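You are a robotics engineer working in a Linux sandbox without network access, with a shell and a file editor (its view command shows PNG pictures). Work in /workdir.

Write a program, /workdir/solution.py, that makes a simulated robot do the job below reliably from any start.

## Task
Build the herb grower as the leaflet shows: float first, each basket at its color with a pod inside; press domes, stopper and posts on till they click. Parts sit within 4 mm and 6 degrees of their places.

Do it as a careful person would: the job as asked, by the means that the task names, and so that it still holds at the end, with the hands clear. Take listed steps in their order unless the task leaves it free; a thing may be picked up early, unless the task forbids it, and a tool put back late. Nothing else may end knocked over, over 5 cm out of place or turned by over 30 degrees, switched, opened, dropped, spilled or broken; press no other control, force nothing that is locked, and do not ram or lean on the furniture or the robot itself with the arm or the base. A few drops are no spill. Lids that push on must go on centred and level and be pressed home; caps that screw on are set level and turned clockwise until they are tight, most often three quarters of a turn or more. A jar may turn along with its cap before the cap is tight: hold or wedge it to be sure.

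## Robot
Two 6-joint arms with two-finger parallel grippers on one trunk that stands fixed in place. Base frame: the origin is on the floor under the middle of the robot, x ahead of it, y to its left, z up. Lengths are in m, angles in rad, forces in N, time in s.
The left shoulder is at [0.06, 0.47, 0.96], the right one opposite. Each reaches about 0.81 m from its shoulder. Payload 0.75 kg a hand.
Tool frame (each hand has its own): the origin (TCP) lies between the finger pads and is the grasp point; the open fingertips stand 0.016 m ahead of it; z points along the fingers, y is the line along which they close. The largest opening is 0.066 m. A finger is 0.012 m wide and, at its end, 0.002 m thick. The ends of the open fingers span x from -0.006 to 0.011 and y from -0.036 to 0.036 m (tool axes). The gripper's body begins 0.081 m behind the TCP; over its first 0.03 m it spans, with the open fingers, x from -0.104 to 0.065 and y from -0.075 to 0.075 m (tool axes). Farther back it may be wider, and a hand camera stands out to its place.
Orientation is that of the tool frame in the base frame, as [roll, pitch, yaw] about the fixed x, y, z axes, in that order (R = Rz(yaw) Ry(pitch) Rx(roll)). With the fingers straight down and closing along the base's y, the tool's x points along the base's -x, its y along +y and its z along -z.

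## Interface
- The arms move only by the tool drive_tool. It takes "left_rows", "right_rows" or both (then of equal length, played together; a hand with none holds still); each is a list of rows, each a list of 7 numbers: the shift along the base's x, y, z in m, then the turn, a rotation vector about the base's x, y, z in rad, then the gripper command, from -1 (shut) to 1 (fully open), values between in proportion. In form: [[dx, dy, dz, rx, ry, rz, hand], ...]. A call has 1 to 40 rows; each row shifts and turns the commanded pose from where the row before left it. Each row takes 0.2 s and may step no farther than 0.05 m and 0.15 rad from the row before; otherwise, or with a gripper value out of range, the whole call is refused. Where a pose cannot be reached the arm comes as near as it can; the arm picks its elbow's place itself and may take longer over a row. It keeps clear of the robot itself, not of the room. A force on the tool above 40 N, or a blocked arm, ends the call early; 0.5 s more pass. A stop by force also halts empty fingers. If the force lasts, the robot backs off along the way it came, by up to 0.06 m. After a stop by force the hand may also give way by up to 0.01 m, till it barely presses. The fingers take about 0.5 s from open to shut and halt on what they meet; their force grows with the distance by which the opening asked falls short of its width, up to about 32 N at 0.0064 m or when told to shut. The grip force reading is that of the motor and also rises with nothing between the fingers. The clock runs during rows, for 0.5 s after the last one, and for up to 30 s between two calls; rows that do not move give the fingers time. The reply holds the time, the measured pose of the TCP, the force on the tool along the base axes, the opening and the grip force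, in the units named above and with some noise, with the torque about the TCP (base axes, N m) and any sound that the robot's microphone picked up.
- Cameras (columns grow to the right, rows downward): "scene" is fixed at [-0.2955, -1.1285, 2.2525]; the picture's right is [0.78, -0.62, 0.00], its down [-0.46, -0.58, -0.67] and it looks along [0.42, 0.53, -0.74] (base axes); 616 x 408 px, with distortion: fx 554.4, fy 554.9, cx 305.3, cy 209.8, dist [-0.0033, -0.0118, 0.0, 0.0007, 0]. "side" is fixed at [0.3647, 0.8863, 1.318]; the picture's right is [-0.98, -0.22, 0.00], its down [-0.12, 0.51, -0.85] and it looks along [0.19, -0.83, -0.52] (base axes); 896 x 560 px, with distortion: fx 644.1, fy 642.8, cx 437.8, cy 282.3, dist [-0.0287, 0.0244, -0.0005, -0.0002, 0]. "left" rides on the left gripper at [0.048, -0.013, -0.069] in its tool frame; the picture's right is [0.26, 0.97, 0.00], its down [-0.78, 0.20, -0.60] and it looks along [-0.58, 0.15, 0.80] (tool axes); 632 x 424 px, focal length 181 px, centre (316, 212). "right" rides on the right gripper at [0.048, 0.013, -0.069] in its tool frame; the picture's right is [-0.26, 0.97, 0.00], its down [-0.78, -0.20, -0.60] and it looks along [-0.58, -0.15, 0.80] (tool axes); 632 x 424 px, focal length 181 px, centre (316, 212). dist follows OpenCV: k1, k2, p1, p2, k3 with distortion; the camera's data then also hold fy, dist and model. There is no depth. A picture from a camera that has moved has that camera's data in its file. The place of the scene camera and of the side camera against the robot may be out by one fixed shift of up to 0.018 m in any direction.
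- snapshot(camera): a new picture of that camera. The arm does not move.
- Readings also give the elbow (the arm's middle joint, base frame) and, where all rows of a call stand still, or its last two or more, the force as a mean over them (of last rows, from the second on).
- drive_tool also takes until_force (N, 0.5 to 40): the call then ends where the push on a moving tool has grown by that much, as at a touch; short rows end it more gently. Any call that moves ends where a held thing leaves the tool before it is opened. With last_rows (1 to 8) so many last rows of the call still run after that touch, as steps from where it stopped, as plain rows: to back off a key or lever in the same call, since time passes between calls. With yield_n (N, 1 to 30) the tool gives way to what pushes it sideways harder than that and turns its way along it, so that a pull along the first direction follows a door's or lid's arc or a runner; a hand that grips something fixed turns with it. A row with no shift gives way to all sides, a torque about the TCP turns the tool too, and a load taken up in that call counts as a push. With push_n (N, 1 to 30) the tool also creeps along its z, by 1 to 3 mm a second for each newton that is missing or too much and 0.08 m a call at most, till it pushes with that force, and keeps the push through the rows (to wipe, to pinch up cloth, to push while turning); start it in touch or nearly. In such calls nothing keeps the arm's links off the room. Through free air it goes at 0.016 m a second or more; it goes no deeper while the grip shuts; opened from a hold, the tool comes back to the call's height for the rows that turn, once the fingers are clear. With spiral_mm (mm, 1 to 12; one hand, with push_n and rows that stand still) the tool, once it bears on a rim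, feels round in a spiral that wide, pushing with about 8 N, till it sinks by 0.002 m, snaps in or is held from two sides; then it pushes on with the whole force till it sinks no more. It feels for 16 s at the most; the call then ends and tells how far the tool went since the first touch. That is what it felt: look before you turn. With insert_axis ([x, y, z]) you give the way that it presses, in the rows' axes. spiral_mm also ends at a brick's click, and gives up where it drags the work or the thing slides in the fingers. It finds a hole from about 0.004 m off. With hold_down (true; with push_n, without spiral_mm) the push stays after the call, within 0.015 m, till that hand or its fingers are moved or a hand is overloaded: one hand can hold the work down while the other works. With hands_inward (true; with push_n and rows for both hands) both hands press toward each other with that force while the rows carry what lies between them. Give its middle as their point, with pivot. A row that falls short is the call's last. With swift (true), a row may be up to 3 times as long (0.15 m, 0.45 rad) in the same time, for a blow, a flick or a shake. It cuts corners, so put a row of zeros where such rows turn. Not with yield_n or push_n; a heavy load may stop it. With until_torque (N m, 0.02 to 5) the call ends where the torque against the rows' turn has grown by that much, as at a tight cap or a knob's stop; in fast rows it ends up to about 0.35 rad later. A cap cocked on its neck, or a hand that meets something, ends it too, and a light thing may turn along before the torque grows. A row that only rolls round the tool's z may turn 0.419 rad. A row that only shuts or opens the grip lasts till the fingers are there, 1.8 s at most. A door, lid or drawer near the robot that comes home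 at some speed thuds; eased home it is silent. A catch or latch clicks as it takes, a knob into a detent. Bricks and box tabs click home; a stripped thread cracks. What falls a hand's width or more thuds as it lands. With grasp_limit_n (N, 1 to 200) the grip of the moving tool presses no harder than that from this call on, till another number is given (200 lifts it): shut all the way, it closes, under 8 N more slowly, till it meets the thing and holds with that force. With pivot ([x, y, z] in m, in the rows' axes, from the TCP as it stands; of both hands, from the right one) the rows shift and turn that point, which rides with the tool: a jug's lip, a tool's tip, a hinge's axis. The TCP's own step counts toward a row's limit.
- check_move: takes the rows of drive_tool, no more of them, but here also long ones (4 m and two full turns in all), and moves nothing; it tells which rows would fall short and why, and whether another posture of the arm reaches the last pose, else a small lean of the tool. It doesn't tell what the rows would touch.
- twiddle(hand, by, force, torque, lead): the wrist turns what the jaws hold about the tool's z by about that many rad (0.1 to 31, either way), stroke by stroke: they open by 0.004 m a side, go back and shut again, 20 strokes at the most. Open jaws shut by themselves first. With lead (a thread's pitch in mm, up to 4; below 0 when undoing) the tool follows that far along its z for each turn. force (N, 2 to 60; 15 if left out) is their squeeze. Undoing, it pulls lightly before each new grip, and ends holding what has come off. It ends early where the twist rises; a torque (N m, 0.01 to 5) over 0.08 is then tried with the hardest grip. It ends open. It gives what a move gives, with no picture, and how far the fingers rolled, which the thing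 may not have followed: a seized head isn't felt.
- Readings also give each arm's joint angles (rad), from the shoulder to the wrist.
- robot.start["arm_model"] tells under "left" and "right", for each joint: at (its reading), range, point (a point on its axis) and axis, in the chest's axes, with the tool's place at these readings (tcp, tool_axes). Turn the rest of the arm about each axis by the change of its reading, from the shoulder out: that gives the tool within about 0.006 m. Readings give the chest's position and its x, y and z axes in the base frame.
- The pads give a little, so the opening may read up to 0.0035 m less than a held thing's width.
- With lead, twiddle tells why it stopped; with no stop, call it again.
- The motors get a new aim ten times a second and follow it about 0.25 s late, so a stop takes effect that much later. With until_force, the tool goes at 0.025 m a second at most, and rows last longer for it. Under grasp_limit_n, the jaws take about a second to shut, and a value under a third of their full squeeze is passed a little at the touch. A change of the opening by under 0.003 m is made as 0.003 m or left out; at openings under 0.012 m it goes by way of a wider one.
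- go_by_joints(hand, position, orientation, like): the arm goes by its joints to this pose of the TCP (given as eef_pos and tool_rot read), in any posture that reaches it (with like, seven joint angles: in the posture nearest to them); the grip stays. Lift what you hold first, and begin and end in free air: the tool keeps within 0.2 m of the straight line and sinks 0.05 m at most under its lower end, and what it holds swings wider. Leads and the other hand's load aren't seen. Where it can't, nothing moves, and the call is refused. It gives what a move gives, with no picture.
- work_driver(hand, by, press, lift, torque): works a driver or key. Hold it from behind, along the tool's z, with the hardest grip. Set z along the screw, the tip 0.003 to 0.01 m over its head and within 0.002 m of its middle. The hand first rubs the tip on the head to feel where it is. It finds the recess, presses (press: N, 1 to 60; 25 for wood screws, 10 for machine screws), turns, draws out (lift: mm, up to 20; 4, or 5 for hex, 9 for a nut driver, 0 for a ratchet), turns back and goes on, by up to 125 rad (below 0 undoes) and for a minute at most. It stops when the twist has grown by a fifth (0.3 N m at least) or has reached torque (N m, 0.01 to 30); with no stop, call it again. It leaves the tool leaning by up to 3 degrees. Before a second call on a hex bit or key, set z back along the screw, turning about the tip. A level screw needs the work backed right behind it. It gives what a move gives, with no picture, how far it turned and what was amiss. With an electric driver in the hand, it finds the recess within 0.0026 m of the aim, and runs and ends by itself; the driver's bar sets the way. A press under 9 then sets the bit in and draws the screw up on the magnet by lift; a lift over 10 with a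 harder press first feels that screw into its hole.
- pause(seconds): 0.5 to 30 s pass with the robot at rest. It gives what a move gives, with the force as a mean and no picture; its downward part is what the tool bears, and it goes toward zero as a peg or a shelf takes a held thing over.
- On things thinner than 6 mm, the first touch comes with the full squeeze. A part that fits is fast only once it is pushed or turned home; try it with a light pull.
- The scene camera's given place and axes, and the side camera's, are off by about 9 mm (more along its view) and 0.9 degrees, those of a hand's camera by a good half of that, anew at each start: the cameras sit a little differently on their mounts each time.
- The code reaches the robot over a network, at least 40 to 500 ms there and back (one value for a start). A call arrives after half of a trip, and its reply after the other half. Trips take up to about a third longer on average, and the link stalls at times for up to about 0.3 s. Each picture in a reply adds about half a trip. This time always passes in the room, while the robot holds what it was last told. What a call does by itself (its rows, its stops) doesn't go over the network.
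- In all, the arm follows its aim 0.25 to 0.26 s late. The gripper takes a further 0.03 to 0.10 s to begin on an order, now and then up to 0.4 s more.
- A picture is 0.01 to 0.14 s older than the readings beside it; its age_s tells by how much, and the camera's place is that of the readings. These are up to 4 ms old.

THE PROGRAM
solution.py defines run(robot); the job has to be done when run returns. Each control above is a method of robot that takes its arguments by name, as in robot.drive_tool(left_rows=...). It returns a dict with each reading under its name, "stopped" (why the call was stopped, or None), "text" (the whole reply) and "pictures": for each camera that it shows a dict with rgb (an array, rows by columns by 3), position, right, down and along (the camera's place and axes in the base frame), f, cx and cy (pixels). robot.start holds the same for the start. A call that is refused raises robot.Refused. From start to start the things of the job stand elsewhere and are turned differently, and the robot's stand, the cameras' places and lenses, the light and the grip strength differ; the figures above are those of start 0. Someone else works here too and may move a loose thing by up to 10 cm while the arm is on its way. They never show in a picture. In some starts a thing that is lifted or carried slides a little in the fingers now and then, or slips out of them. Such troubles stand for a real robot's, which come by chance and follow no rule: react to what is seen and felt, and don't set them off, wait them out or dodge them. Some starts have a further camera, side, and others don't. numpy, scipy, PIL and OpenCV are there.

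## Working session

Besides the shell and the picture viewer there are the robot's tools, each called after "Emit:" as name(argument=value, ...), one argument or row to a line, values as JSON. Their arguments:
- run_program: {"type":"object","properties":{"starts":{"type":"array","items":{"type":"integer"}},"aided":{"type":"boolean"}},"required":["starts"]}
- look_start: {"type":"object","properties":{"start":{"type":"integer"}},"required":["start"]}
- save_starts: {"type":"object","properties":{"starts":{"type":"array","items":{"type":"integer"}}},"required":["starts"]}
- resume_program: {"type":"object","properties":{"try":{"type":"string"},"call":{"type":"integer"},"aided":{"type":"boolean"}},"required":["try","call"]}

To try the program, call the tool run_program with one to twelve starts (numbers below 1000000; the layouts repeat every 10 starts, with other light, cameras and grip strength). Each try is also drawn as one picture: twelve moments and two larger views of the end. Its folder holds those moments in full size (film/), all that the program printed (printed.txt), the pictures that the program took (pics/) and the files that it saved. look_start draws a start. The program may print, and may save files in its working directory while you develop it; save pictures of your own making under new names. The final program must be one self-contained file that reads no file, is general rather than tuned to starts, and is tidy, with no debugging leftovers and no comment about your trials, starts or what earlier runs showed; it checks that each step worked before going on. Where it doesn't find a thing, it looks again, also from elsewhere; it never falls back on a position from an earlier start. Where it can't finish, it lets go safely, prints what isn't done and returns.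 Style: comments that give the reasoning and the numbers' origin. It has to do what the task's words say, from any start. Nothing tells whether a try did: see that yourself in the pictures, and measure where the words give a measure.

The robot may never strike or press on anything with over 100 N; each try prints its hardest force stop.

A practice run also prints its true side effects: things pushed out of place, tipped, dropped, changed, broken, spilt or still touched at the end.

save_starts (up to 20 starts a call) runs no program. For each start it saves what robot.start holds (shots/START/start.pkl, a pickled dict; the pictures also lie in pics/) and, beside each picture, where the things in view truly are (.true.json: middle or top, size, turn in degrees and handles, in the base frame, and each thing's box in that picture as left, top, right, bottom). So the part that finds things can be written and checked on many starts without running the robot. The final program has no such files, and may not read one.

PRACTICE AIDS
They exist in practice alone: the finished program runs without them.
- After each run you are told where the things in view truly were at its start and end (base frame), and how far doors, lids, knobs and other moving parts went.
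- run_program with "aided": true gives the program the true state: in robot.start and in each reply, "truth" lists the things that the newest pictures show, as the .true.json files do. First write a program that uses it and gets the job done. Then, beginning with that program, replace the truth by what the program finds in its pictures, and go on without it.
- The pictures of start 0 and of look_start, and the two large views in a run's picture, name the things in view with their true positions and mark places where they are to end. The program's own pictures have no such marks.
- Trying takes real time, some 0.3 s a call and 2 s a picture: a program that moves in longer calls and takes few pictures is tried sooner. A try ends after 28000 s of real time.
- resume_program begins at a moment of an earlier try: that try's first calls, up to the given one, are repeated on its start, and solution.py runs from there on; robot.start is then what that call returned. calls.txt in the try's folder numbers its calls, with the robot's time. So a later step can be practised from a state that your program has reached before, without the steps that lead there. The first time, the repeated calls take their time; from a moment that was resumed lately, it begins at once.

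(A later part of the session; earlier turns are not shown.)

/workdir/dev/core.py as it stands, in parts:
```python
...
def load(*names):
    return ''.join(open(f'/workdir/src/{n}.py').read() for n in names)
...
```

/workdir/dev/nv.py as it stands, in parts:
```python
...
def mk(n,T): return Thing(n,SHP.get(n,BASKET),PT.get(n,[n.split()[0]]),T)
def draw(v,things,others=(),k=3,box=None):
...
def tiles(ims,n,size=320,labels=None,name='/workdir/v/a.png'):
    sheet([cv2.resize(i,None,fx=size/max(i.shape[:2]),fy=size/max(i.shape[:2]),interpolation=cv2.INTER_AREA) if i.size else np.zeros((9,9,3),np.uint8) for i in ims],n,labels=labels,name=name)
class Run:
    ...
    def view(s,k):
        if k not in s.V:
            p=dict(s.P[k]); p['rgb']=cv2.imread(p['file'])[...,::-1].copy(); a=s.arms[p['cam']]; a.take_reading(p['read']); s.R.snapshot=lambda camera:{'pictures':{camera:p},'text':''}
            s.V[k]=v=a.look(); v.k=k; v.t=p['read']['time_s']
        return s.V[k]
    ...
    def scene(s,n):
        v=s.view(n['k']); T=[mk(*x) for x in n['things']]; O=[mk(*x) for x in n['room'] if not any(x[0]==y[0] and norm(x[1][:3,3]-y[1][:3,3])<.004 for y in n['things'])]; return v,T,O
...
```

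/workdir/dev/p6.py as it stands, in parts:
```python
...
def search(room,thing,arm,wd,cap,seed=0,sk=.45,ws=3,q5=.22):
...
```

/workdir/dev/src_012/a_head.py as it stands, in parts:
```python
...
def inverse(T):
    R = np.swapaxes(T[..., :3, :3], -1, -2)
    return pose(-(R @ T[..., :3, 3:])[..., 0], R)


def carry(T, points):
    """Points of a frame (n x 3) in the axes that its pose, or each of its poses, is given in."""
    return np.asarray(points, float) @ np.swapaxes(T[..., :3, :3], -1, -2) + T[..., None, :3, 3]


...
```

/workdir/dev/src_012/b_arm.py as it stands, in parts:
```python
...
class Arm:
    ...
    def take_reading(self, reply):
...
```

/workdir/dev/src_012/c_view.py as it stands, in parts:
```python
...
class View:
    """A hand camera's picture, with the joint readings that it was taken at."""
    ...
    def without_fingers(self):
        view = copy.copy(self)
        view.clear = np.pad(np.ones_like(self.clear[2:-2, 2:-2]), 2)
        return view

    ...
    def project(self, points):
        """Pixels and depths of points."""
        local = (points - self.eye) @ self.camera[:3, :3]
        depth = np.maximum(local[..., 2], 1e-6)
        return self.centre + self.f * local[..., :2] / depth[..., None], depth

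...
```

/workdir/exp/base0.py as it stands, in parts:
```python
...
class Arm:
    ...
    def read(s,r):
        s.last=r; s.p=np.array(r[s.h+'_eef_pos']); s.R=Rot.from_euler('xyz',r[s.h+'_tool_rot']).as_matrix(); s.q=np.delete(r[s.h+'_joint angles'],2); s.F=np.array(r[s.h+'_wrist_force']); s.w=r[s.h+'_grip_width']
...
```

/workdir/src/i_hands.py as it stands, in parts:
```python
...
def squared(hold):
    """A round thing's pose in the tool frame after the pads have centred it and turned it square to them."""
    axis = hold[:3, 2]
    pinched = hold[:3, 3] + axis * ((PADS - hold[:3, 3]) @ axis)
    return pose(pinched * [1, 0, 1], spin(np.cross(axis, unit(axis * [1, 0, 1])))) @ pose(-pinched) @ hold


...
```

```bash
cd /workdir && cp -r src dev/src_015 && for s in 86 87 88 89 90 91 92 93 95 114 124 134; do echo "== $s: snaps $(grep -c 'heard: snap' runs/015_start$s/out.txt) thuds $(grep -c 'thud' runs/015_start$s/out.txt) slips $(grep -c 'left the tool' runs/015_start$s/out.txt)"; grep -E "TROUBLE|stopped in|thud|pop" runs/015_start$s/out.txt | cut -c1-130; done
```

```text
== 86: snaps 7 thuds 0 slips 1
1727 TROUBLE the fingers did not close well on the stopper
1989 TROUBLE the fingers did not close well on the post
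2012    ! 955 stopped in row 1 (left hand): the held thing left the tool; the commanded pose is now the measured one
2019 TROUBLE the post does not click
2050 TROUBLE the fingers did not close well on the post
2073 TROUBLE the fingers did not close well on the post
== 87: snaps 7 thuds 0 slips 0
255 TROUBLE the fingers did not close well on the float
312 TROUBLE the fingers did not close well on the float
368 TROUBLE the fingers did not close well on the float
== 88: snaps 7 thuds 1 slips 4
238 TROUBLE the trough is not where it was
387    ! 147 stopped in row 6 (left hand): the held thing left the tool; the commanded pose is now the measured one
387 TROUBLE the left arm was stopped on its way (stopped in row 6 (left hand): the held thing left the tool; the commanded pose is
967    ! 373 heard: thud | stopped in row 29 (left hand): the held thing left the tool; the commanded pose is now the measured one
967 TROUBLE the left arm was stopped on its way (stopped in row 29 (left hand): the held thing left the tool; the commanded pose i
== 89: snaps 7 thuds 0 slips 0
414 TROUBLE the deck does not go in
653 TROUBLE the trough is not where it was
987 TROUBLE the fingers did not close well on the yellow basket
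2982 TROUBLE the fingers did not close well on the dome
3020 TROUBLE the fingers did not close well on the dome
3040 TROUBLE the dome is not where it was
3170    ! 1214 stopped in row 5 (left hand): the force on the tool passed its limit at 40 N (the readings are from after the stop)
3187    ! 1222 stopped in row 4 (left hand): the force on the tool passed its limit at 40 N (the readings are from after the stop)
3189 TROUBLE the dome does not go in
3230 TROUBLE no arm can take the dome to its place
3506 TROUBLE the stopper does not go in
== 90: snaps 6 thuds 0 slips 0
140 TROUBLE the trough is not where it was
1631 TROUBLE the fingers did not close well on the dome
1813 TROUBLE the dome does not go in
2262 TROUBLE there is no free way for the left arm
2279 TROUBLE no arm can take the post to its place
2383 TROUBLE the post is nowhere to be seen
2492 TROUBLE the post is nowhere to be seen
2605 TROUBLE the post is nowhere to be seen
2717 TROUBLE the post is nowhere to be seen
2826 TROUBLE the post is nowhere to be seen
2939 TROUBLE the post is nowhere to be seen
3052 TROUBLE the post is nowhere to be seen
3161 TROUBLE the post is nowhere to be seen
== 91: snaps 7 thuds 0 slips 0
274 TROUBLE the fingers did not close well on the float
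508 TROUBLE the fingers did not close well on the purple basket
520 TROUBLE the purple basket is not where it was
== 92: snaps 6 thuds 0 slips 0
639 TROUBLE the yellow basket is not where it was
1431 TROUBLE the fingers did not close well on the dome
1723 TROUBLE no arm can take the post to its place
1740 TROUBLE the post is not where it was
1857 TROUBLE the post is nowhere to be seen
1882 TROUBLE the post is not where it was
1910 TROUBLE the fingers did not close well on the post
1937 TROUBLE the fingers did not close well on the post
2054 TROUBLE the post is nowhere to be seen
2185 TROUBLE the post is nowhere to be seen
2210 TROUBLE the post is not where it was
2332 TROUBLE the post is nowhere to be seen
== 93: snaps 7 thuds 0 slips 0
1218 TROUBLE the fingers did not close well on the pod
1764 TROUBLE the dome does not click
== 95: snaps 7 thuds 0 slips 0
== 114: snaps 7 thuds 0 slips 0
== 124: snaps 7 thuds 0 slips 0
1266 TROUBLE the pod is not where it was
1281 TROUBLE the pod is not where it was
== 134: snaps 7 thuds 0 slips 0
1695 TROUBLE the dome is not where it was
1851 TROUBLE the dome is not where it was
2170 TROUBLE the dome does not click
```

```bash
cd /workdir && for s in 90 92; do echo == $s; awk '/===== post/{f=1} f' runs/015_start$s/out.txt | cut -c1-190 | head -90; done
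```

```text
== 90
2152 ===== post
2160 locate post 0.77 0.3 lean 0.65 [524.9 271.4 836. ] [0.4 0.  0.3]
2160   [250] inspect
2160   [250] inspect
2160 confirm post 0.66 0.3 [-0.9  0.6  1.8] [ 0.9 -0.4  0. ]
2160 pick post left 0.8
2171 confirm post 0.65 0.3 [-1.9 -0.7  0.2] [ 0.2 -0.7 -0. ]
2171   [251] hover
2178 down [-0.5  0.6 -0.4 -0.4 -4.  -1.1] tilt 0.78
2180 shut post 13.4 14.8 33.3 [-0.5  0.7 -0.5 -0.4 -4.  -1.1]
2182 in hand post 18 0.75 0.3 first 0.56 0.3 [0.4 0.6 1.8] [-0.9 -4.8  0. ] w 13.4
2182   [252] held
2182 picked post askew False False -1.4 0.75
2182 place post left True 0.83
2196 in hand post 28 0.87 0.3 first 0.8 0.3 [-0.2  0.   0.9] [1.1 5.  0.1] w 13.4
2196   [253] held
2196 confirm deck 0.67 1 [-0.5  0.3 -0.1] [0.  0.  0.1]
2196 confirm trough 0.76 1 [-0.   0.3  0. ] [-0.   0.  -0.8]
2196   [253] line up
2200 above (0, 0) [ 0.3  0.5 24.5 -1.6 -1.9  3.9] tilt 0.44
2201 lower 12.0 12.52 [ 0.   0.9 12.5  1.1 -2.1  1.2] [1.7, -2.4, 4.8]
2202 lower 4.5 7.13 [ 0.   0.5  7.1 -1.2 -4.  -0.9] [0.0, 1.6, 6.7]
2204 lower -3.0 2.75 [ 0.2 -0.2  2.8 -6.  -7.7 -1.1] [1.7, -1.7, 9.7]
2205 press 4.8 [ 0.1 -0.2 -1.2 -1.5 -1.2 -3. ] [-0.8, 1.6, 10.3] 13.4
2206 press 9.6 [ 0.2  0.1 -2.8 -0.8 -0.6 -3.1] [4.5, -5.2, 18.9] 13.4
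2207    ! 1086 heard: snap
2207 press 14.4 [-0.4  0.9 -8.1  4.5  2.4 -2.4] [4.7, -3.9, 21.0] 13.4
2209 short -5.66 [-0.5  0.7 -5.6 -3.  -6.5 -3.5]
2214 ===== post
2221 locate post 0.77 0.3 lean 0.93 [624.5 272.  835.5] [ 0.7 -0.  -0.5]
2221   [255] inspect
2221   [255] inspect
2221 pick post left 2.5
2228 confirm post 0.7 0.3 [ 0.2 -1.1  0.2] [ 0.5 -0.1  0.3]
2228   [256] hover
2233 down [ 0.6 -0.4  0.4 -0.4  5.7 -1.9] tilt 19.66
2234 shut post 13.4 14.8 32.7 [ 0.4 -0.5  0.2 -0.4  6.6 -2.6]
2237 in hand post 26 0.72 0.3 first 0.63 0.3 [ 0.9 -0.   0.5] [ 1.3  6.3 -0.5] w 13.4
2237   [257] held
2237 picked post askew False False -1.4 0.72
2237 place post left True 1.9
2241 in hand post 9 0.78 0.3 first 0.57 0.3 [-0.2  0.2 -0.1] [-1.  -8.4  0.5] w 13.4
2241   [258] held
2241 confirm deck hidden
2241 confirm trough 0.85 1 [ 0.4  0.4 -0. ] [ 0.  -0.   0.3]
2241   [258] line up
2244 above (0, 0) [-0.4 -0.  23.9 -2.6 -1.8 -1.9] tilt 18.15
2245 lower 12.0 14.74 [-0.2 -0.2 14.7 -3.  -2.6 -0.1] [0.1, 0.5, 6.4]
2246 lower 4.5 14.59 [  2.2  -2.1  14.5 -12.7 -21.5  -2.2] [-0.9, 0.0, 8.3]
2248 lower 4.5 14.76 [  1.   -1.5  14.7 -12.1 -16.3  -3.3] [-14.8, 7.0, 4.5]
2248 short 14.76 [  1.   -1.5  14.7 -12.1 -16.3  -3.3]
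2251 in hand post 24 0.77 0.3 first 0.62 0.3 [ 0.1 -0.1 -0.5] [ 0.3  5.6 -0.1] w 13.4
2251   [259] held
2251 confirm deck 0.89 1 [-0.1 -0.7 -0.4] [ 0.   0.  -0.2]
2251 confirm trough 0.76 1 [ 0.2  0.1 -0. ] [ 0.  -0.   0.3]
2251   [259] line up
2254 above (0, 0) [-0.4 -0.5 25.1 -2.5 -0.9  2. ] tilt 23.69
2256 lower 12.0 15.4 [ 0.4 -1.4 15.4 -3.7 -7.6 -4.9] [5.5, -2.0, 8.6]
2257 lower 4.5 15.24 [  2.9  -2.2  15.1 -12.4 -23.1   0.5] [8.6, -5.0, 10.8]
2258 lower 4.5 15.24 [  2.7  -2.1  15.1 -12.4 -23.1   0.6] [0.9, -2.4, 8.6]
2258 short 15.24 [  2.7  -2.1  15.1 -12.4 -23.1   0.6]
2262 in hand post 27 0.73 0.3 first 0.67 0.3 [2.3 0.2 5.2] [-0.6 -9.6  0.2] w 13.4
2262   [260] held
2262 confirm deck hidden
2262 confirm trough 0.88 1 [ 0.4 -0.   0. ] [ 0.  -0.   0.1]
2262   [260] line up
2262 TROUBLE there is no free way for the left arm
2267 in hand post 8 0.77 0.3 first 0.63 0.3 [-2.7 -0.3 -5.5] [ 1.2 14.1 -0.5] w 13.4
2267   [261] held
2272 lower 3.0 15.23 [  2.2  -1.9  15.2 -16.5 -17.7  11.2] [-3.5, -0.6, 11.1]
2274 lower 3.0 15.23 [  2.1  -2.3  15.2 -19.7 -17.6  10.6] [-9.2, 1.1, 8.6]
2274 set down [  2.1  -2.3  15.2 -19.7 -17.6  10.6] [625.  271.6 748.4]
2279 confirm post 0.23 0.3 [ 0.6 -0.1 -0. ] [-0.2  1.   0. ]
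2279   [262] set down
2279 TROUBLE no arm can take the post to its place
2285   weak post 0.36 0.3 [617.3 267.8 834.6]
2285   weak post 0.33 0.3 [627.4 278.8 832. ]
2285   weak post 0.31 0.3 [621.3 276.5 833.8]
2285   weak post 0.31 0.3 [620.2 258.9 833.4]
2285   weak post 0.3 0.3 [628.3 274.4 833.9]
2285   weak post 0.29 0.3 [622.  268.3 835.4]
2285   weak post 0.26 0.3 [628.4 267.5 835.7]
2285   weak post 0.29 0.3 [637.5 275.9 832.6]
2285   weak post 0.28 0.3 [633.5 272.2 834.5]
2285   weak post 0.27 0.3 [623.8 264.  834.7]
2285   weak post 0.27 0.3 [624.3 272.6 835.9]
2285   weak post 0.26 0.3 [638.  258.3 832.8]
2285   weak post 0.25 0.3 [627.5 261.3 835.2]
2285   weak post 0.24 0.3 [642.3 266.  832. ]
2285   weak post 0.22 0.3 [635.8 266.8 834.3]
== 92
1612 ===== post
1627 locate post 0.74 0.3 lean 0.18 [581.7 225.1 831.8] [ 0.4  0.2 -0.1]
1627   [164] inspect
1627   [164] inspect
1627 confirm post 0.77 0.3 [-0.3 -0.2 -0.3] [0.1 0.1 0.1]
1627 pick post left 1.02
1634 confirm post 0.85 0.3 [-1.1 -0.5  0. ] [-0.1 -0.4  0. ]
1634   [165] hover
1640 down [ 1.3 -0.4 -0.1 -4.8 -4.9  1.5] tilt 10.37
1642 shut post 13.5 14.8 33.1 [ 1.5 -0.4 -0.6 -4.8 -4.8  1.4]
1644 in hand post 0 0.85 0.3 first 0.85 0.3 [-0.   0.2 -1.4] [-0.3  0.  -0. ] w 13.5
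1644   [166] held
1644 picked post askew False False -1.3 0.85
1644 place post left True 0.95
1659 in hand post 12 0.89 0.3 first 0.85 0.3 [ 0.8 -0.2 -1.4] [ 0.2 -0.3  0. ] w 13.5
1659   [167] held
1659 confirm deck 0.93 1 [2.8 0.6 0. ] [-0.  -0.   0.2]
1659 confirm trough 0.86 1 [0.7 0.2 0. ] [ 0.   0.  -0.5]
1659   [167] line up
1665 above (0, 0) [ 0.  -0.4 24.3 -3.8  3.8  0.3] tilt 9.95
1666 lower 12.0 13.52 [ 0.6 -0.1 13.5 -1.6  2.3  0.8] [2.1, -0.5, 4.3]
1668 lower 4.5 9.25 [ 1.1 -0.8  9.2 -3.8 -2.6  0.7] [6.3, -2.9, 8.6]
1670 lower 4.5 8.85 [ 1.1 -0.8  8.8 -3.7 -2.6  1.1] [5.6, -3.2, 8.2]
1671 press 4.8 [-0.7 -0.5 -2.5  7.1 -1.9 -7.4] [-6.7, 3.4, 8.4] 13.5
1673 press 9.6 [ 0.1  1.  -4.9 19.  -8.8 -6.5] [-6.4, 3.3, 15.4] 13.5
1676    ! 739 heard: snap
1676 press 14.4 [  1.6   5.6 -10.3  35.7  -7.9 -11.4] [3.3, -2.8, 22.7] 13.5
1677 short -1.51 [  1.4   4.9  -1.4  33.5  -3.2 -10. ]
1683 ===== post
1694 locate post 0.84 0.3 lean 0.17 [681.3 227.4 831.3] [ 0.6 -0.1 -0.6]
1694   [169] inspect
1694   [169] inspect
1694 pick post left 4.41
1698 confirm post 0.75 0.3 [ 1.1 -0.3  0.6] [-0.1  0.1 -0. ]
1698   [170] hover
1702 down [ 0.9  0.5 -0.8  2.8 -3.2 -1.4] tilt 34.97
1704 shut post 13.5 14.8 33.3 [ 0.8  0.5 -1.2  4.6 -3.8 -2. ]
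1706 in hand post 1 0.8 0.3 first 0.78 0.3 [-1.6  0.1 -1.5] [-0.9 -3.   0.6] w 13.5
1706   [171] held
1706 picked post askew False False -1.3 0.8
1710 in hand post 0 0.82 0.3 first 0.82 0.3 [-0.4  0.1  0.4] [ 0.1  0.3 -0.1] w 13.5
1710   [172] held
1715 lower 3.0 16.97 [  3.8  -1.2  17.  -14.7 -24.5   0.8] [-1.0, -0.4, 11.3]
1717 lower 3.0 16.92 [  4.2  -0.9  16.9 -16.2 -23.9   9.9] [-0.1, 0.7, 8.3]
1717 set down [  4.2  -0.9  16.9 -16.2 -23.9   9.9] [682.3 227.  744.6]
1723 confirm post 0.42 0.3 [ 0.   0.4 -0.3] [1.2 1.9 0.1]
1723   [173] set down
1723 TROUBLE no arm can take the post to its place
1732 locate post 0.56 0.3 lean 4.38 [683.8 233.  832. ] [-5.5  8.5  0.5]
1732   [175] inspect
1732   [175] inspect
1732 pick post left 4.24
1740 confirm post 0.37 0.3 [ 0.3 -0.1  0.2] [ 0.1 -0.  -0.2]
1740   [176] hover
1740 TROUBLE the post is not where it was
1747   weak post 0.42 0.3 [677.5 224.1 833. ]
1747   weak post 0.41 0.3 [673.9 225.3 833.6]
1747   weak post 0.4 0.3 [670.8 221.9 831.9]
1747   weak post 0.36 0.3 [683.  232.7 833.7]
1747   weak post 0.39 0.3 [679.5 218.6 829.9]
1747   weak post 0.39 0.3 [666.3 229.9 836. ]
1747   weak post 0.38 0.3 [671.1 229.3 834.9]
1747   weak post 0.38 0.3 [673.8 233.8 833.4]
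1747   weak post 0.36 0.3 [670.1 237.2 831.3]
1747   weak post 0.36 0.3 [682.  226.5 831.8]
1747   weak post 0.36 0.3 [680.6 234.4 834.9]
1747   weak post 0.35 0.3 [689.7 229.6 831.4]
1747   weak post 0.34 0.3 [676.9 235.3 833.4]
1747   weak post 0.34 0.3 [682.6 229.7 832.6]
1747   weak post 0.33 0.3 [677.5 240.6 832. ]
1747   weak post 0.32 0.3 [685.9 221.2 829.5]
1747   weak post 0.32 0.3 [686.  238.8 832.6]
1747   [178] inspect
1747   [178] inspect
1760   weak post 0.37 0.3 [683.7 232.1 831.9]
1760   weak post 0.41 0.3 [667.4 229.8 832.8]
1760   weak post 0.37 0.3 [691.1 230.9 831.9]
1760   weak post 0.37 0.3 [681.2 233.6 832.9]
1760   weak post 0.37 0.3 [670.6 222.7 831.5]
1760   weak post 0.37 0.3 [686.1 222.1 830.7]
1760   weak post 0.37 0.3 [682.  226.2 831.9]
1760   weak post 0.37 0.3 [683.9 230.3 831.7]
1760   weak post 0.37 0.3 [678.9 240.7 832.2]
1760   weak post 0.36 0.3 [678.9 224.8 832.2]
1760   weak post 0.36 0.3 [673.8 226.  832.8]
1760   weak post 0.35 0.3 [678.4 234.6 833.7]
1760   weak post 0.35 0.3 [672.  230.6 833.6]
1760   weak post 0.35 0.3 [674.5 233.8 832.3]
1760   weak post 0.34 0.3 [670.4 237.5 833.9]
1760   weak post 0.34 0.3 [678.6 218.8 832.1]
```

```bash
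cd /workdir/dev && grep -n -A22 "^def ends_shown" ../src/*.py | cut -d- -f3- | cut -c1-170; cat > q1.py <<'E'
from nv import *
R=Run('015_start90'); ns=[n for n in R.N if n['tag']=='held' and n['things'][0][0]=='post']
ims=[]
for n in ns[:6]:
    v,T,O=R.scene(n); im=draw(v,T,O,k=4); uv=v.project(carry(T[0].pose,[[0,0,.02]]))[0][0]; c=(uv*4).astype(int)
    raw=cv2.resize(v.rgb,None,fx=4,fy=4,interpolation=cv2.INTER_CUBIC); raw=(255*(raw/255.)**.7).astype(np.uint8)
    sl=np.s_[max(0,c[1]-200):c[1]+400,c[0]-150:c[0]+150]; ims+= [np.hstack([raw[sl],im[sl]])]
tiles(ims,3,560,[str(n['t']) for n in ns])
E
python q1.py
```

```text
../src/e_fit.py:38:def ends_shown(thing, view, others):
    """The share of a slender thing's cross edges that lie on strong steps; its sides fit however far it slides."""
    points, planes = view.edges(thing, others)
    across = np.abs(planes @ thing.pose[:3, 2]) > 0.15
    if not across.any():
        return 0
    off, sure, scale = view.steps_near(points[across], planes[across], 1)
    return (sure ** 4 * (np.abs(off) < 0.8 + 0.2 * MM * scale)).sum() / (across.sum() + 5)
```

View /workdir/v/a.png

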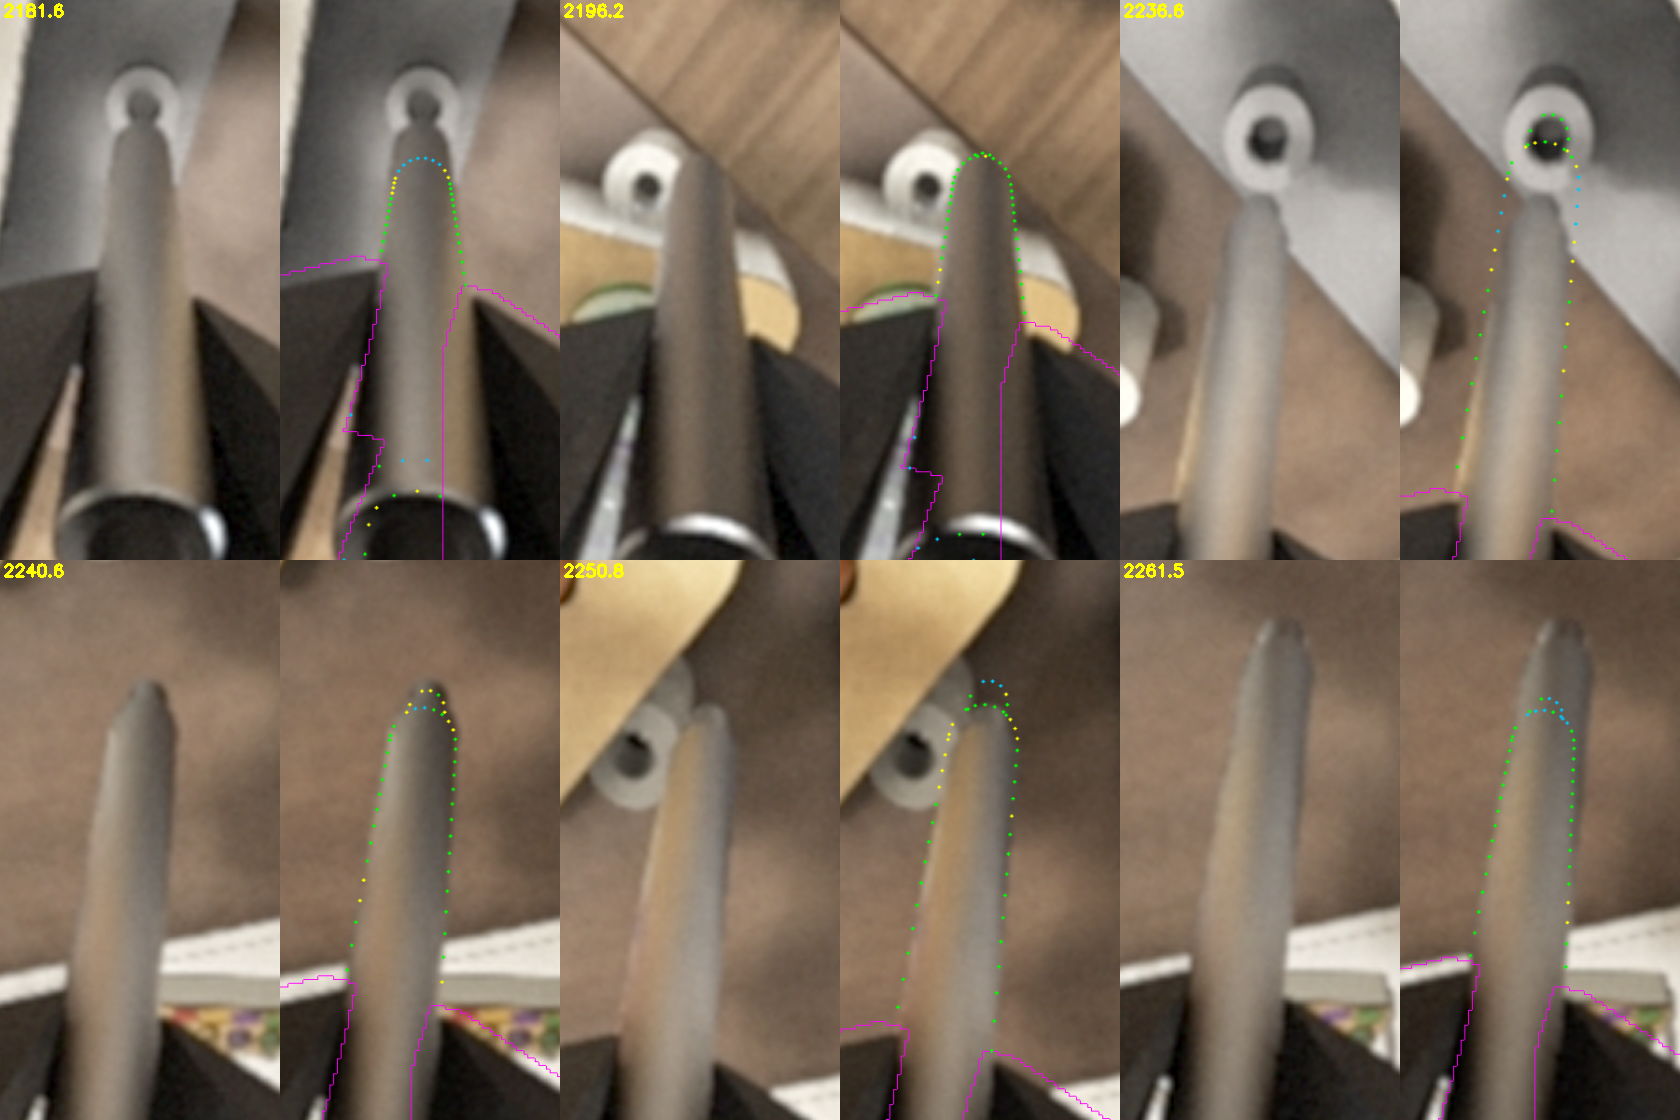

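```bash
cd /workdir && cat > dev/pp.py <<'E'
import re,glob,sys
for f in sorted(sum([glob.glob(f'/workdir/runs/{r}_start*/out.txt') for r in sys.argv[1:]],[])):
    s='';on=False
    for l in open(f):
        if '===== post' in l: on=True; s+=' ||'
        elif '=====' in l: on=False
        if not on: continue
        m=re.search(r'in hand post (\d+) ([\d.]+) .* first ([\d.]+) .*\[(.*)\] \[(.*)\]',l)
        if m: s+=f" {float(m[5].split()[1]):+.0f}/{float(m[4].split()[2]):+.0f}"
        m=re.search(r'above .* tilt ([\d.]+)',l)
        if m: s+=f" t{float(m[1]):.0f}"
        m=re.search(r' short (-?[\d.]+)',l)
        if m: s+=' OK' if float(m[1])<10 else ' MISS'
        if 'snap' in l: s+='*'
        if 'TROUBLE' in l and 'nowhere' not in l: s+=' T('+l.split('TROUBLE')[1].strip()[4:22]+')'
        if 'set down [' in l: s+=' DOWN'
    if s: print(f.split('/')[-2],s[:330])
E
python dev/pp.py 011 012 015; cat src/c_view.py src/e_fit.py
```

```text
011_start52  || +0/-1 -0/-2 t10 OK* || +0/-0 -5/+8 T(e is no free way f) -0/-0 DOWN T(rm can take the po) -0/-0 +2/+0 t32 MISS +1/+0 t31 MISS +1/+0 t31 MISS +2/+0 t31* OK
011_start54  || +1/-0 -5/+4 t26* OK || -0/-1 -1/-0 t11* OK
011_start55  || +1/-0 -1/-1 t9 MISS -5/+0 t14 OK T(post does not clic)* || +0/-1 -1/+0 t10* OK
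011_start56  || T(post is not where ) +0/-1 -2/+1 t11 MISS -5/+3 t15* OK || +0/-2 -2/-1 t1 OK T(post does not clic)*
011_start60  || +0/-2 -0/-1 t0* OK || +0/-0 -0/-0 t20 MISS -1/-0 t21 MISS -3/-0 t23 MISS -2/+5 t22 OK T(post does not clic) T(post is not where ) T(post is not where ) T(post is not where ) T(post is not where ) T(fingers did not cl) T(post is not where )
011_start61  || -0/-1 +0/-0 t1* OK || -1/+0 -0/+0 t39 MISS +2/+0 t41* OK
011_start62  || -0/+0 +0/-0 t10 OK T(post is not where ) T(post does not clic)* || +1/+0 -5/+8 t26* OK
011_start63  || -2/+0 -1/+1 t8* OK || +1/-1 +0/-2 t1 MISS -13/+11 t12 MISS +2/-0 t10 MISS +1/+0 t12 OK*
012_start64  || +1/-1 -1/-0 t30* OK || +0/+0 +0/-0 t10* OK
012_start65  || -1/-1 +2/+2 t9* OK || -1/-3 +0/+0 t11* OK
012_start66  || +0/+4 -1/-1 t11 OK* || +0/-1 -0/-1 t0 OK T(post is not where ) T(post is not where ) T(fingers did not cl) T(fingers did not cl) T(fingers did not cl) T(post does not clic) T(fingers did not cl) T(post does not clic)*
012_start67  || +0/+0 -0/-0 t0* OK || -0/-0 -0/-0 t29 OK*
012_start68  || -0/-1 -0/-0 t35* OK || +0/-0 -1/-1 t0 OK T(fingers did not cl) T(post is not where )*
012_start69  || -0/-1 -0/-0 t0* OK || -1/-1 +0/-0 t19* OK
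012_start70  || +0/+1 -0/-0 t1* OK || +0/-2 -3/-0 t17 MISS +4/-0 t21* OK
012_start71  || +1/-1 -0/-0 t0 OK T(fingers did not cl)* || -0/+5 -0/+0 t20* OK
012_start73  || -1/+0 -1/-1 t9 OK* || -1/-0 -0/-1 t1 OK*
012_start75  || +1/+0 -1/-0 t11 OK* || +2/+0 -2/-4 t10* OK
015_start114  || -0/+0 -0/+0 t30* OK || +1/-0 -0/+1 t10* OK
015_start124  || +0/-2 -0/+0 t30* OK || +0/-2 -0/-0 t10* OK
015_start134  || -0/-0 -0/-0 t29* OK || +0/+1 -0/-0 t10* OK
015_start86  || +3/-1 -0/-2 t8 OK* || -0/-1 -0/+2 t1 OK T(fingers did not cl) T(post does not clic) T(fingers did not cl) T(fingers did not cl)*
015_start87  || +3/+7 -2/-4 t0 OK* || -0/-0 +0/+0 t30 OK*
015_start88  || -0/+1 -0/-0 t35* OK || +1/-0 -0/-0 t0* OK
015_start89  || +0/-0 +0/-2 t1* OK || +6/+0 -7/-1 t19* OK
015_start90  || -5/+2 +5/+1 t0* OK || +6/+0 -8/-0 t18 MISS +6/-0 t24 MISS -10/+5 T(e is no free way f) +14/-6 DOWN T(rm can take the po)
015_start91  || +0/+0 +0/-0 t1 OK* || +2/+1 -2/-0 t30* OK
015_start92  || +0/-1 -0/-1 t10* OK || -3/-2 +0/+0 DOWN T(rm can take the po) T(post is not where ) T(post is not where ) T(fingers did not cl) T(fingers did not cl) T(post is not where )
015_start93  || -6/-1 +3/+1 t7* OK || -0/-0 +0/+2 t0 OK*
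015_start95  || +2/+1 -0/-1 t8* OK || +1/-0 -1/+3 t10* OK


# ---------------------------------------------------------------- pictures

# A finger's blade and its root, as fitted to their outline in the hand camera's pictures: corners
# in tool x, y beyond the pad, and tool z.
FINGER = [np.array(corners) * MM for corners in (
    [(x, y, 16.8) for x in (-1.7, 9) for y in (-1, 2.7)] + [(-22, 3.5, -42), (23, 2, -32), (19, 24.5, -35)],
    [(-20, 4, -42), (-16, 11, -91), (39, 3, -66), (19, -1, -36), (24, 12, -43), (22.5, 34, -40), (36, 12, -68), (-14, 47, -72)])]

# Colours as measured in pictures, against the camera's white: the logarithms of red/green, of
# blue/green and of the brightness, then how far each varies with the shading.
PAINTS = {"white": (0.0, -0.01, -0.15, 0.035, 0.035, 0.2), "grey": (-0.015, 0.045, -0.72, 0.03, 0.03, 0.3),
          "clear": (-0.09, 0.04, -0.5, 0.03, 0.03, 0.2), "table": (0.155, -0.135, -1.0, 0.045, 0.045, 0.25),
          "peat": (0.28, -0.22, -1.4, 0.05, 0.05, 0.35), "bamboo": (0.14, -0.34, -0.31, 0.05, 0.07, 0.15),
          "cork": (0.27, -0.38, -0.7, 0.06, 0.07, 0.3), "orange": (0.68, -0.65, -1.06, 0.15, 0.15, 0.3),
          "green": (-0.48, -0.62, -1.4, 0.18, 0.25, 0.6), "purple": (0.3, 0.65, -1.25, 0.13, 0.22, 0.6),
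          "yellow": (0.22, -0.9, -0.9, 0.11, 0.25, 0.55), "red": (1.0, -0.03, -1.45, 0.33, 0.12, 0.6),
          "blue": (-0.42, 0.45, -1.15, 0.12, 0.12, 0.55), "other": (0.0, 0.0, -1.5, 0.6, 0.6, 1.2)}
LIT_TRAY = (-0.025, 0.048, -0.58)           # the open part of a tray, likewise


def hue_of(rgb):
    shade = np.log(np.asarray(rgb, np.float32) + 8)
    return shade @ np.float32([[1, 0, 1 / 3], [-1, -1, 1 / 3], [0, 1, 1 / 3]])


class View:
    """A hand camera's picture, with the joint readings that it was taken at."""

    def __init__(self, arm, picture, read):
        self.arm, self.read, self.opening = arm, read, arm.opening
        self.rgb = np.ascontiguousarray(picture["rgb"][..., :3])
        self.f, self.centre = picture["f"], np.array([picture["cx"], picture["cy"]]) - 0.5
        self.labels = self.labelled = None
        self.update()

    def tone(self):
        """On a log scale a step counts the same in light and shade. Colour counts double, as the
        clear domes differ from the tray in little else."""
        shade = np.log(self.rgb.astype(np.float32) + 30)
        return 2 * shade - shade.mean(-1, keepdims=True)

    def update(self):
        self.tool = self.arm.fk(self.read + self.arm.errors[:6])
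        self.camera = self.arm.camera_at(self.read, self.arm.errors)
        self.eye = self.camera[:3, 3]
        self.clear = np.zeros(self.rgb.shape[:2], np.uint8)
        self.clear[2:-2, 2:-2] = 1
        for piece, side in itertools.product(FINGER, (1, -1)):
            corners = (piece + [0, self.opening / 2, 0]) * [1, side, 1]
            pixels = np.clip(self.project(carry(self.tool, corners))[0], -2e4, 2e4)
            cv2.fillConvexPoly(self.clear, cv2.convexHull(np.int32(pixels)), 0)

    def without_fingers(self):
        view = copy.copy(self)
        view.clear = np.pad(np.ones_like(self.clear[2:-2, 2:-2]), 2)
        return view

    def shows(self, paints):
        """Whether each pixel's likeliest paint is one of these."""
        if self.labelled is not self.arm.paints:
            hue = hue_of(cv2.GaussianBlur(self.rgb, (3, 3), 0))
            costs = [cv2.transform(np.square(hue - p[:3]), 0.5 / np.square([p[3:]])) + np.log(p[3:]).sum() for p in self.arm.paints]
            self.labels, self.labelled = np.argmin(costs, 0).astype(np.uint8), self.arm.paints
            self.labels[(self.rgb.min(-1) > 215) & (self.rgb.max(-1) > 250)] = list(PAINTS).index("white")
        return np.isin(list(PAINTS), paints)[self.labels]

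    def project(self, points):
        """Pixels and depths of points."""
        local = (points - self.eye) @ self.camera[:3, :3]
        depth = np.maximum(local[..., 2], 1e-6)
        return self.centre + self.f * local[..., :2] / depth[..., None], depth

    def rays(self, pixels):
        flat = (np.asarray(pixels, float) - self.centre) / self.f
        return unit(np.concatenate([flat, np.ones_like(flat[..., :1])], -1) @ self.camera[:3, :3].T)

    def at(self, image, pixels):
        """An image's nearest values at pixels; those outside it take the border's."""
        column = np.clip(pixels[..., 0] + 0.5, 0, image.shape[1] - 1).astype(int)
        return image[np.clip(pixels[..., 1] + 0.5, 0, image.shape[0] - 1).astype(int), column]

    def unhidden(self, points, things):
        """Which points no thing stands in front of."""
        steps = np.r_[np.arange(1, 30, 2), np.arange(30, 340, 4)] * MM
        toward, seen = unit(self.eye - points), np.ones(len(points), bool)
        for thing in things:
            # Most things are nowhere near the sight lines, and of the others only the box needs walking through.
            near = np.flatnonzero(seen & (norm(np.cross(thing.middle - points, toward)) < thing.shape.radius))
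            if len(near):
                start, along = carry(inverse(thing.pose), points[near]), toward[near] @ thing.pose[:3, :3] + 1e-12
                ends = np.sort((thing.shape.box[:, None] - start) / along, 0)
                enter, leave = np.maximum(ends[0].max(1), 0), np.minimum(ends[1].min(1), norm(self.eye - points[near]))
                far = enter[:, None] + steps[steps < (leave - enter).max()]
                ray, k = np.nonzero(far < leave[:, None])
                seen[near[ray[thing.shape.distance(start[ray] + far[ray, k, None] * along[ray]) < -0.3 * MM]]] = False
        return seen

    def edges(self, thing, others):
        """The thing's edges that this picture can show: their points, and the normals of the planes
        through them and the eye."""
        rows = thing.shape.edges(place(inverse(thing.pose), self.eye))
        points = carry(thing.pose, rows[:, :3])
        planes = np.cross(rows[:, 3:] @ thing.pose[:3, :3].T, unit(points - self.eye))
        pixels, depth = self.project(points)
        keep = (self.at(self.clear, pixels) > 0) & (depth > 0.03) & (norm(planes) > 0.2)
        keep[keep] = self.unhidden(points[keep], [other for other in others if other is not thing] + [thing] * (not thing.shape.clear))
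        return points[keep], unit(planes[keep])

    def steps_near(self, points, planes, reach):
        """Looks across each edge for a step in the picture, about reach pixels to either side.
        Returns how far off it is (pixels), how sure it is (0 to 1), and pixels per metre there."""
        pixels, depth = self.project(points)
        across = (planes @ self.camera[:3, :3])[:, :2]
        scale, across = self.f / depth / norm(across), unit(across)
        offsets = np.arange(-int(4 * reach + 4), int(4 * reach + 5)) / 2
        line = pixels[:, None] + offsets[:, None] * across[:, None]
        beside = (across[:, ::-1] * [1, -1])[:, None]
        tone = sum(cv2.remap(self.tone, np.float32(line + k * beside), None, cv2.INTER_LINEAR) for k in (-1, 0, 1)) / 3
        step = norm(tone[:, 3:] - tone[:, :-3]) * (self.at(self.clear, line[:, 3:]) & self.at(self.clear, line[:, :-3]))
        before, here, after, offsets = step[:, :-2], step[:, 1:-1], step[:, 2:], offsets[2:-3] + 0.25
        # Grain makes steps of about 0.03; from 0.1 on a step is surely an edge.
        sure = ((here > before) & (here >= after) & (before > 0) & (after > 0)) * here ** 2 / (here ** 2 + 0.07 ** 2)
        best = (sure * here ** 0.3 * np.exp(-0.5 * (offsets / reach) ** 2)).argmax(1)
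        before, here, after, sure = (a[np.arange(len(best)), best] for a in (before, here, after, sure))
        return offsets[best] + 0.25 * (after - before) / np.maximum(2 * here - before - after, 1e-6) * (sure > 0), sure, scale


# ---------------------------------------------------------------- fitting shapes to pictures

def fit(thing, views, spread, others=(), reaches=(4, 3, 2, 1.5, 1, 1), shake=0.5 * MM):
    """Moves a thing till its edges lie on the pictures' steps, and returns the share of them that do.
    The spread says how far it may be from where it was: a matrix whose columns are such steps.
    Shake is how far each camera may be from its reckoned place."""
    start, size = thing.pose, spread.shape[1]
    x = np.zeros(size)                      # in units of the spread
    for reach in reaches:
        H, g, found, sought = np.eye(size), x.copy(), 0, 5
        for view in views:
            points, planes = view.edges(thing, others)
            if len(points) < 5:
                continue
            # A step of reach beyond the first is a pixel, or 1.5 mm where that is more.
            wide = 1 + (reach - 1) * np.clip(1.5 * MM * view.f / np.median(view.project(points)[1]), 1, 4)
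            off, sure, scale = view.steps_near(points, planes, wide)
            # Edge points less than 4 pixels apart share their errors and count as one.
            crowd = np.minimum(1, scale * 2.5 * MM / 4)
            weight = crowd * sure / (1 + (off / (0.6 * wide)) ** 2) / (0.5 ** 2 + (0.3 * MM * scale) ** 2)
            # Blur and round corners make a thing look up to a pixel larger or smaller all round, just as
            # if it were nearer or farther. That and the shake are each picture's own unknowns.
            swell = planes @ unit(points.mean(0) - view.eye)
            swell *= (0.7 + 0.2 * MM * scale) / max(swell.std(), 1e-3)
            J = np.c_[scale[:, None] * np.c_[planes, np.cross(points - start[:3, 3], planes)] @ spread, off]
            own = np.c_[scale[:, None] * planes * shake, swell]
            mixed = own.T @ (weight[:, None] * J)
            A = J.T @ (weight[:, None] * J) - mixed.T @ np.linalg.solve(own.T @ (weight[:, None] * own) + np.eye(4), mixed)
            H, g = H + A[:-1, :-1], g - A[:-1, -1]
            found, sought = found + (crowd * sure * (np.abs(off) < 0.8 + 0.4 * MM * scale)).sum(), sought + crowd.sum()
        x -= np.linalg.solve(H, g)
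        thing.pose = nudged(start, spread @ x)
    return found / sought


def ends_shown(thing, view, others):
    """The share of a slender thing's cross edges that lie on strong steps; its sides fit however far it slides."""
    points, planes = view.edges(thing, others)
    across = np.abs(planes @ thing.pose[:3, 2]) > 0.15
    if not across.any():
        return 0
    off, sure, scale = view.steps_near(points[across], planes[across], 1)
    return (sure ** 4 * (np.abs(off) < 0.8 + 0.2 * MM * scale)).sum() / (across.sum() + 5)
```

```bash
cd /workdir/dev && cat > q2.py <<'E'
# dataset of held-post episodes
from nv import *
import glob,re
def episodes(run):
    R=Run(run); E=[]; cur=None
    txt=open(R.d+'/out.txt').read().split('\n')
    for n in R.N:
        if not n['things'] or n['things'][0][0]!='post': continue
        if n['tag']=='hover': cur=dict(run=run,hover=n,held=[],R=R); E.append(cur)
        elif n['tag']=='held' and cur: cur['held'].append(n)
    E=[e for e in E if e['held']]
    for e in E:
        arm=R.arms[R.P[e['hover']['k']]['cam']]
        c=[rep for nm,kw,rep in R.L if 'grasp_limit_n' in kw and e['hover']['t']<rep['time_s']<=e['held'][0]['t']][-1]
        arm.take_reading(c); e['hold0']=squared(inverse(arm.tool)@e['hover']['things'][0][1]); e['arm']=arm
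        e['views']=[R.view(n['k']) for n in e['held']]; e['holds']=[inverse(v.tool)@n['things'][0][1] for v,n in zip(e['views'],e['held'])]
        e['res']=[]
        for n,m in zip(e['held'],e['held'][1:]+[dict(t=e['held'][-1]['t']+40)]):
            s=[float(l.split()[2]) for l in txt if re.match(r'\d+ short',l) and n['t']<int(l.split()[0])<m['t']]; e['res'].append(None if not s else s[0]<10)
        del e['R']
    return E
if __name__=='__main__':
    D=[]
    for d in sorted(sum([glob.glob(f'/workdir/runs/{r}_start*') for r in('011','012','015')],[])):
        if 'in hand post' in open(d+'/out.txt').read():
            for e in episodes(d.split('/')[-1]):
                D.append(dict(run=e['run'],hold0=e['hold0'],holds=e['holds'],res=e['res'],views=[dict(rgb=v.rgb,f=v.f,centre=v.centre,camera=inverse(v.tool)@v.camera,tool=v.tool,clear=v.clear) for v in e['views']]))
    pickle.dump(D,open('/workdir/dev/posts.pkl','wb')); print(len(D))
E
python q2.py; cat > q3.py <<'E'
from nv import *
def mkview(d,fingers=False):
    v=View.__new__(View); v.rgb,v.f,v.centre,v.camera,v.clear=d['rgb'],d['f'],d['centre'],d['camera'],d['clear']; v.eye=v.camera[:3,3]; v.tool=np.eye(4); v.real=d['tool']
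    return v if fingers else v.without_fingers()
D=pickle.load(open('/workdir/dev/posts.pkl','rb'))
def crop(v,T,k=2,raw=False):
    t=mk('post',T); im=draw(v,[] if raw else [t],k=k); return im[60*k:424*k,230*k:420*k]
if __name__=='__main__':
    tl=[np.degrees(np.arccos(-e['hold0'][2,2])) for e in D]; print(np.round(tl)); o=np.argsort(tl)[2::6]
    tiles([crop(mkview(D[i]['views'][1]),D[i]['holds'][1]) for i in o],5,640,[f"{i} {D[i]['run'][-3:]} {tl[i]:.0f} {D[i]['res'][1]}" for i in o])
E
python q3.py
```

```text
61
[10. 30. 30. 30. 10.  9. 10. 10.  0.  0. 20.  0. 40. 10. 30. 10.  0. 30. 10. 10. 10. 10.  0.  0. 30. 35.  0.  0. 20.  0. 20.  0. 20. 10.  0. 10. 10. 30. 10. 30. 10. 30. 10. 10.  0.  0. 30. 35.  0.
  0. 20.  0. 20.  1. 30. 10. 35. 10.  0. 10. 10.]
```

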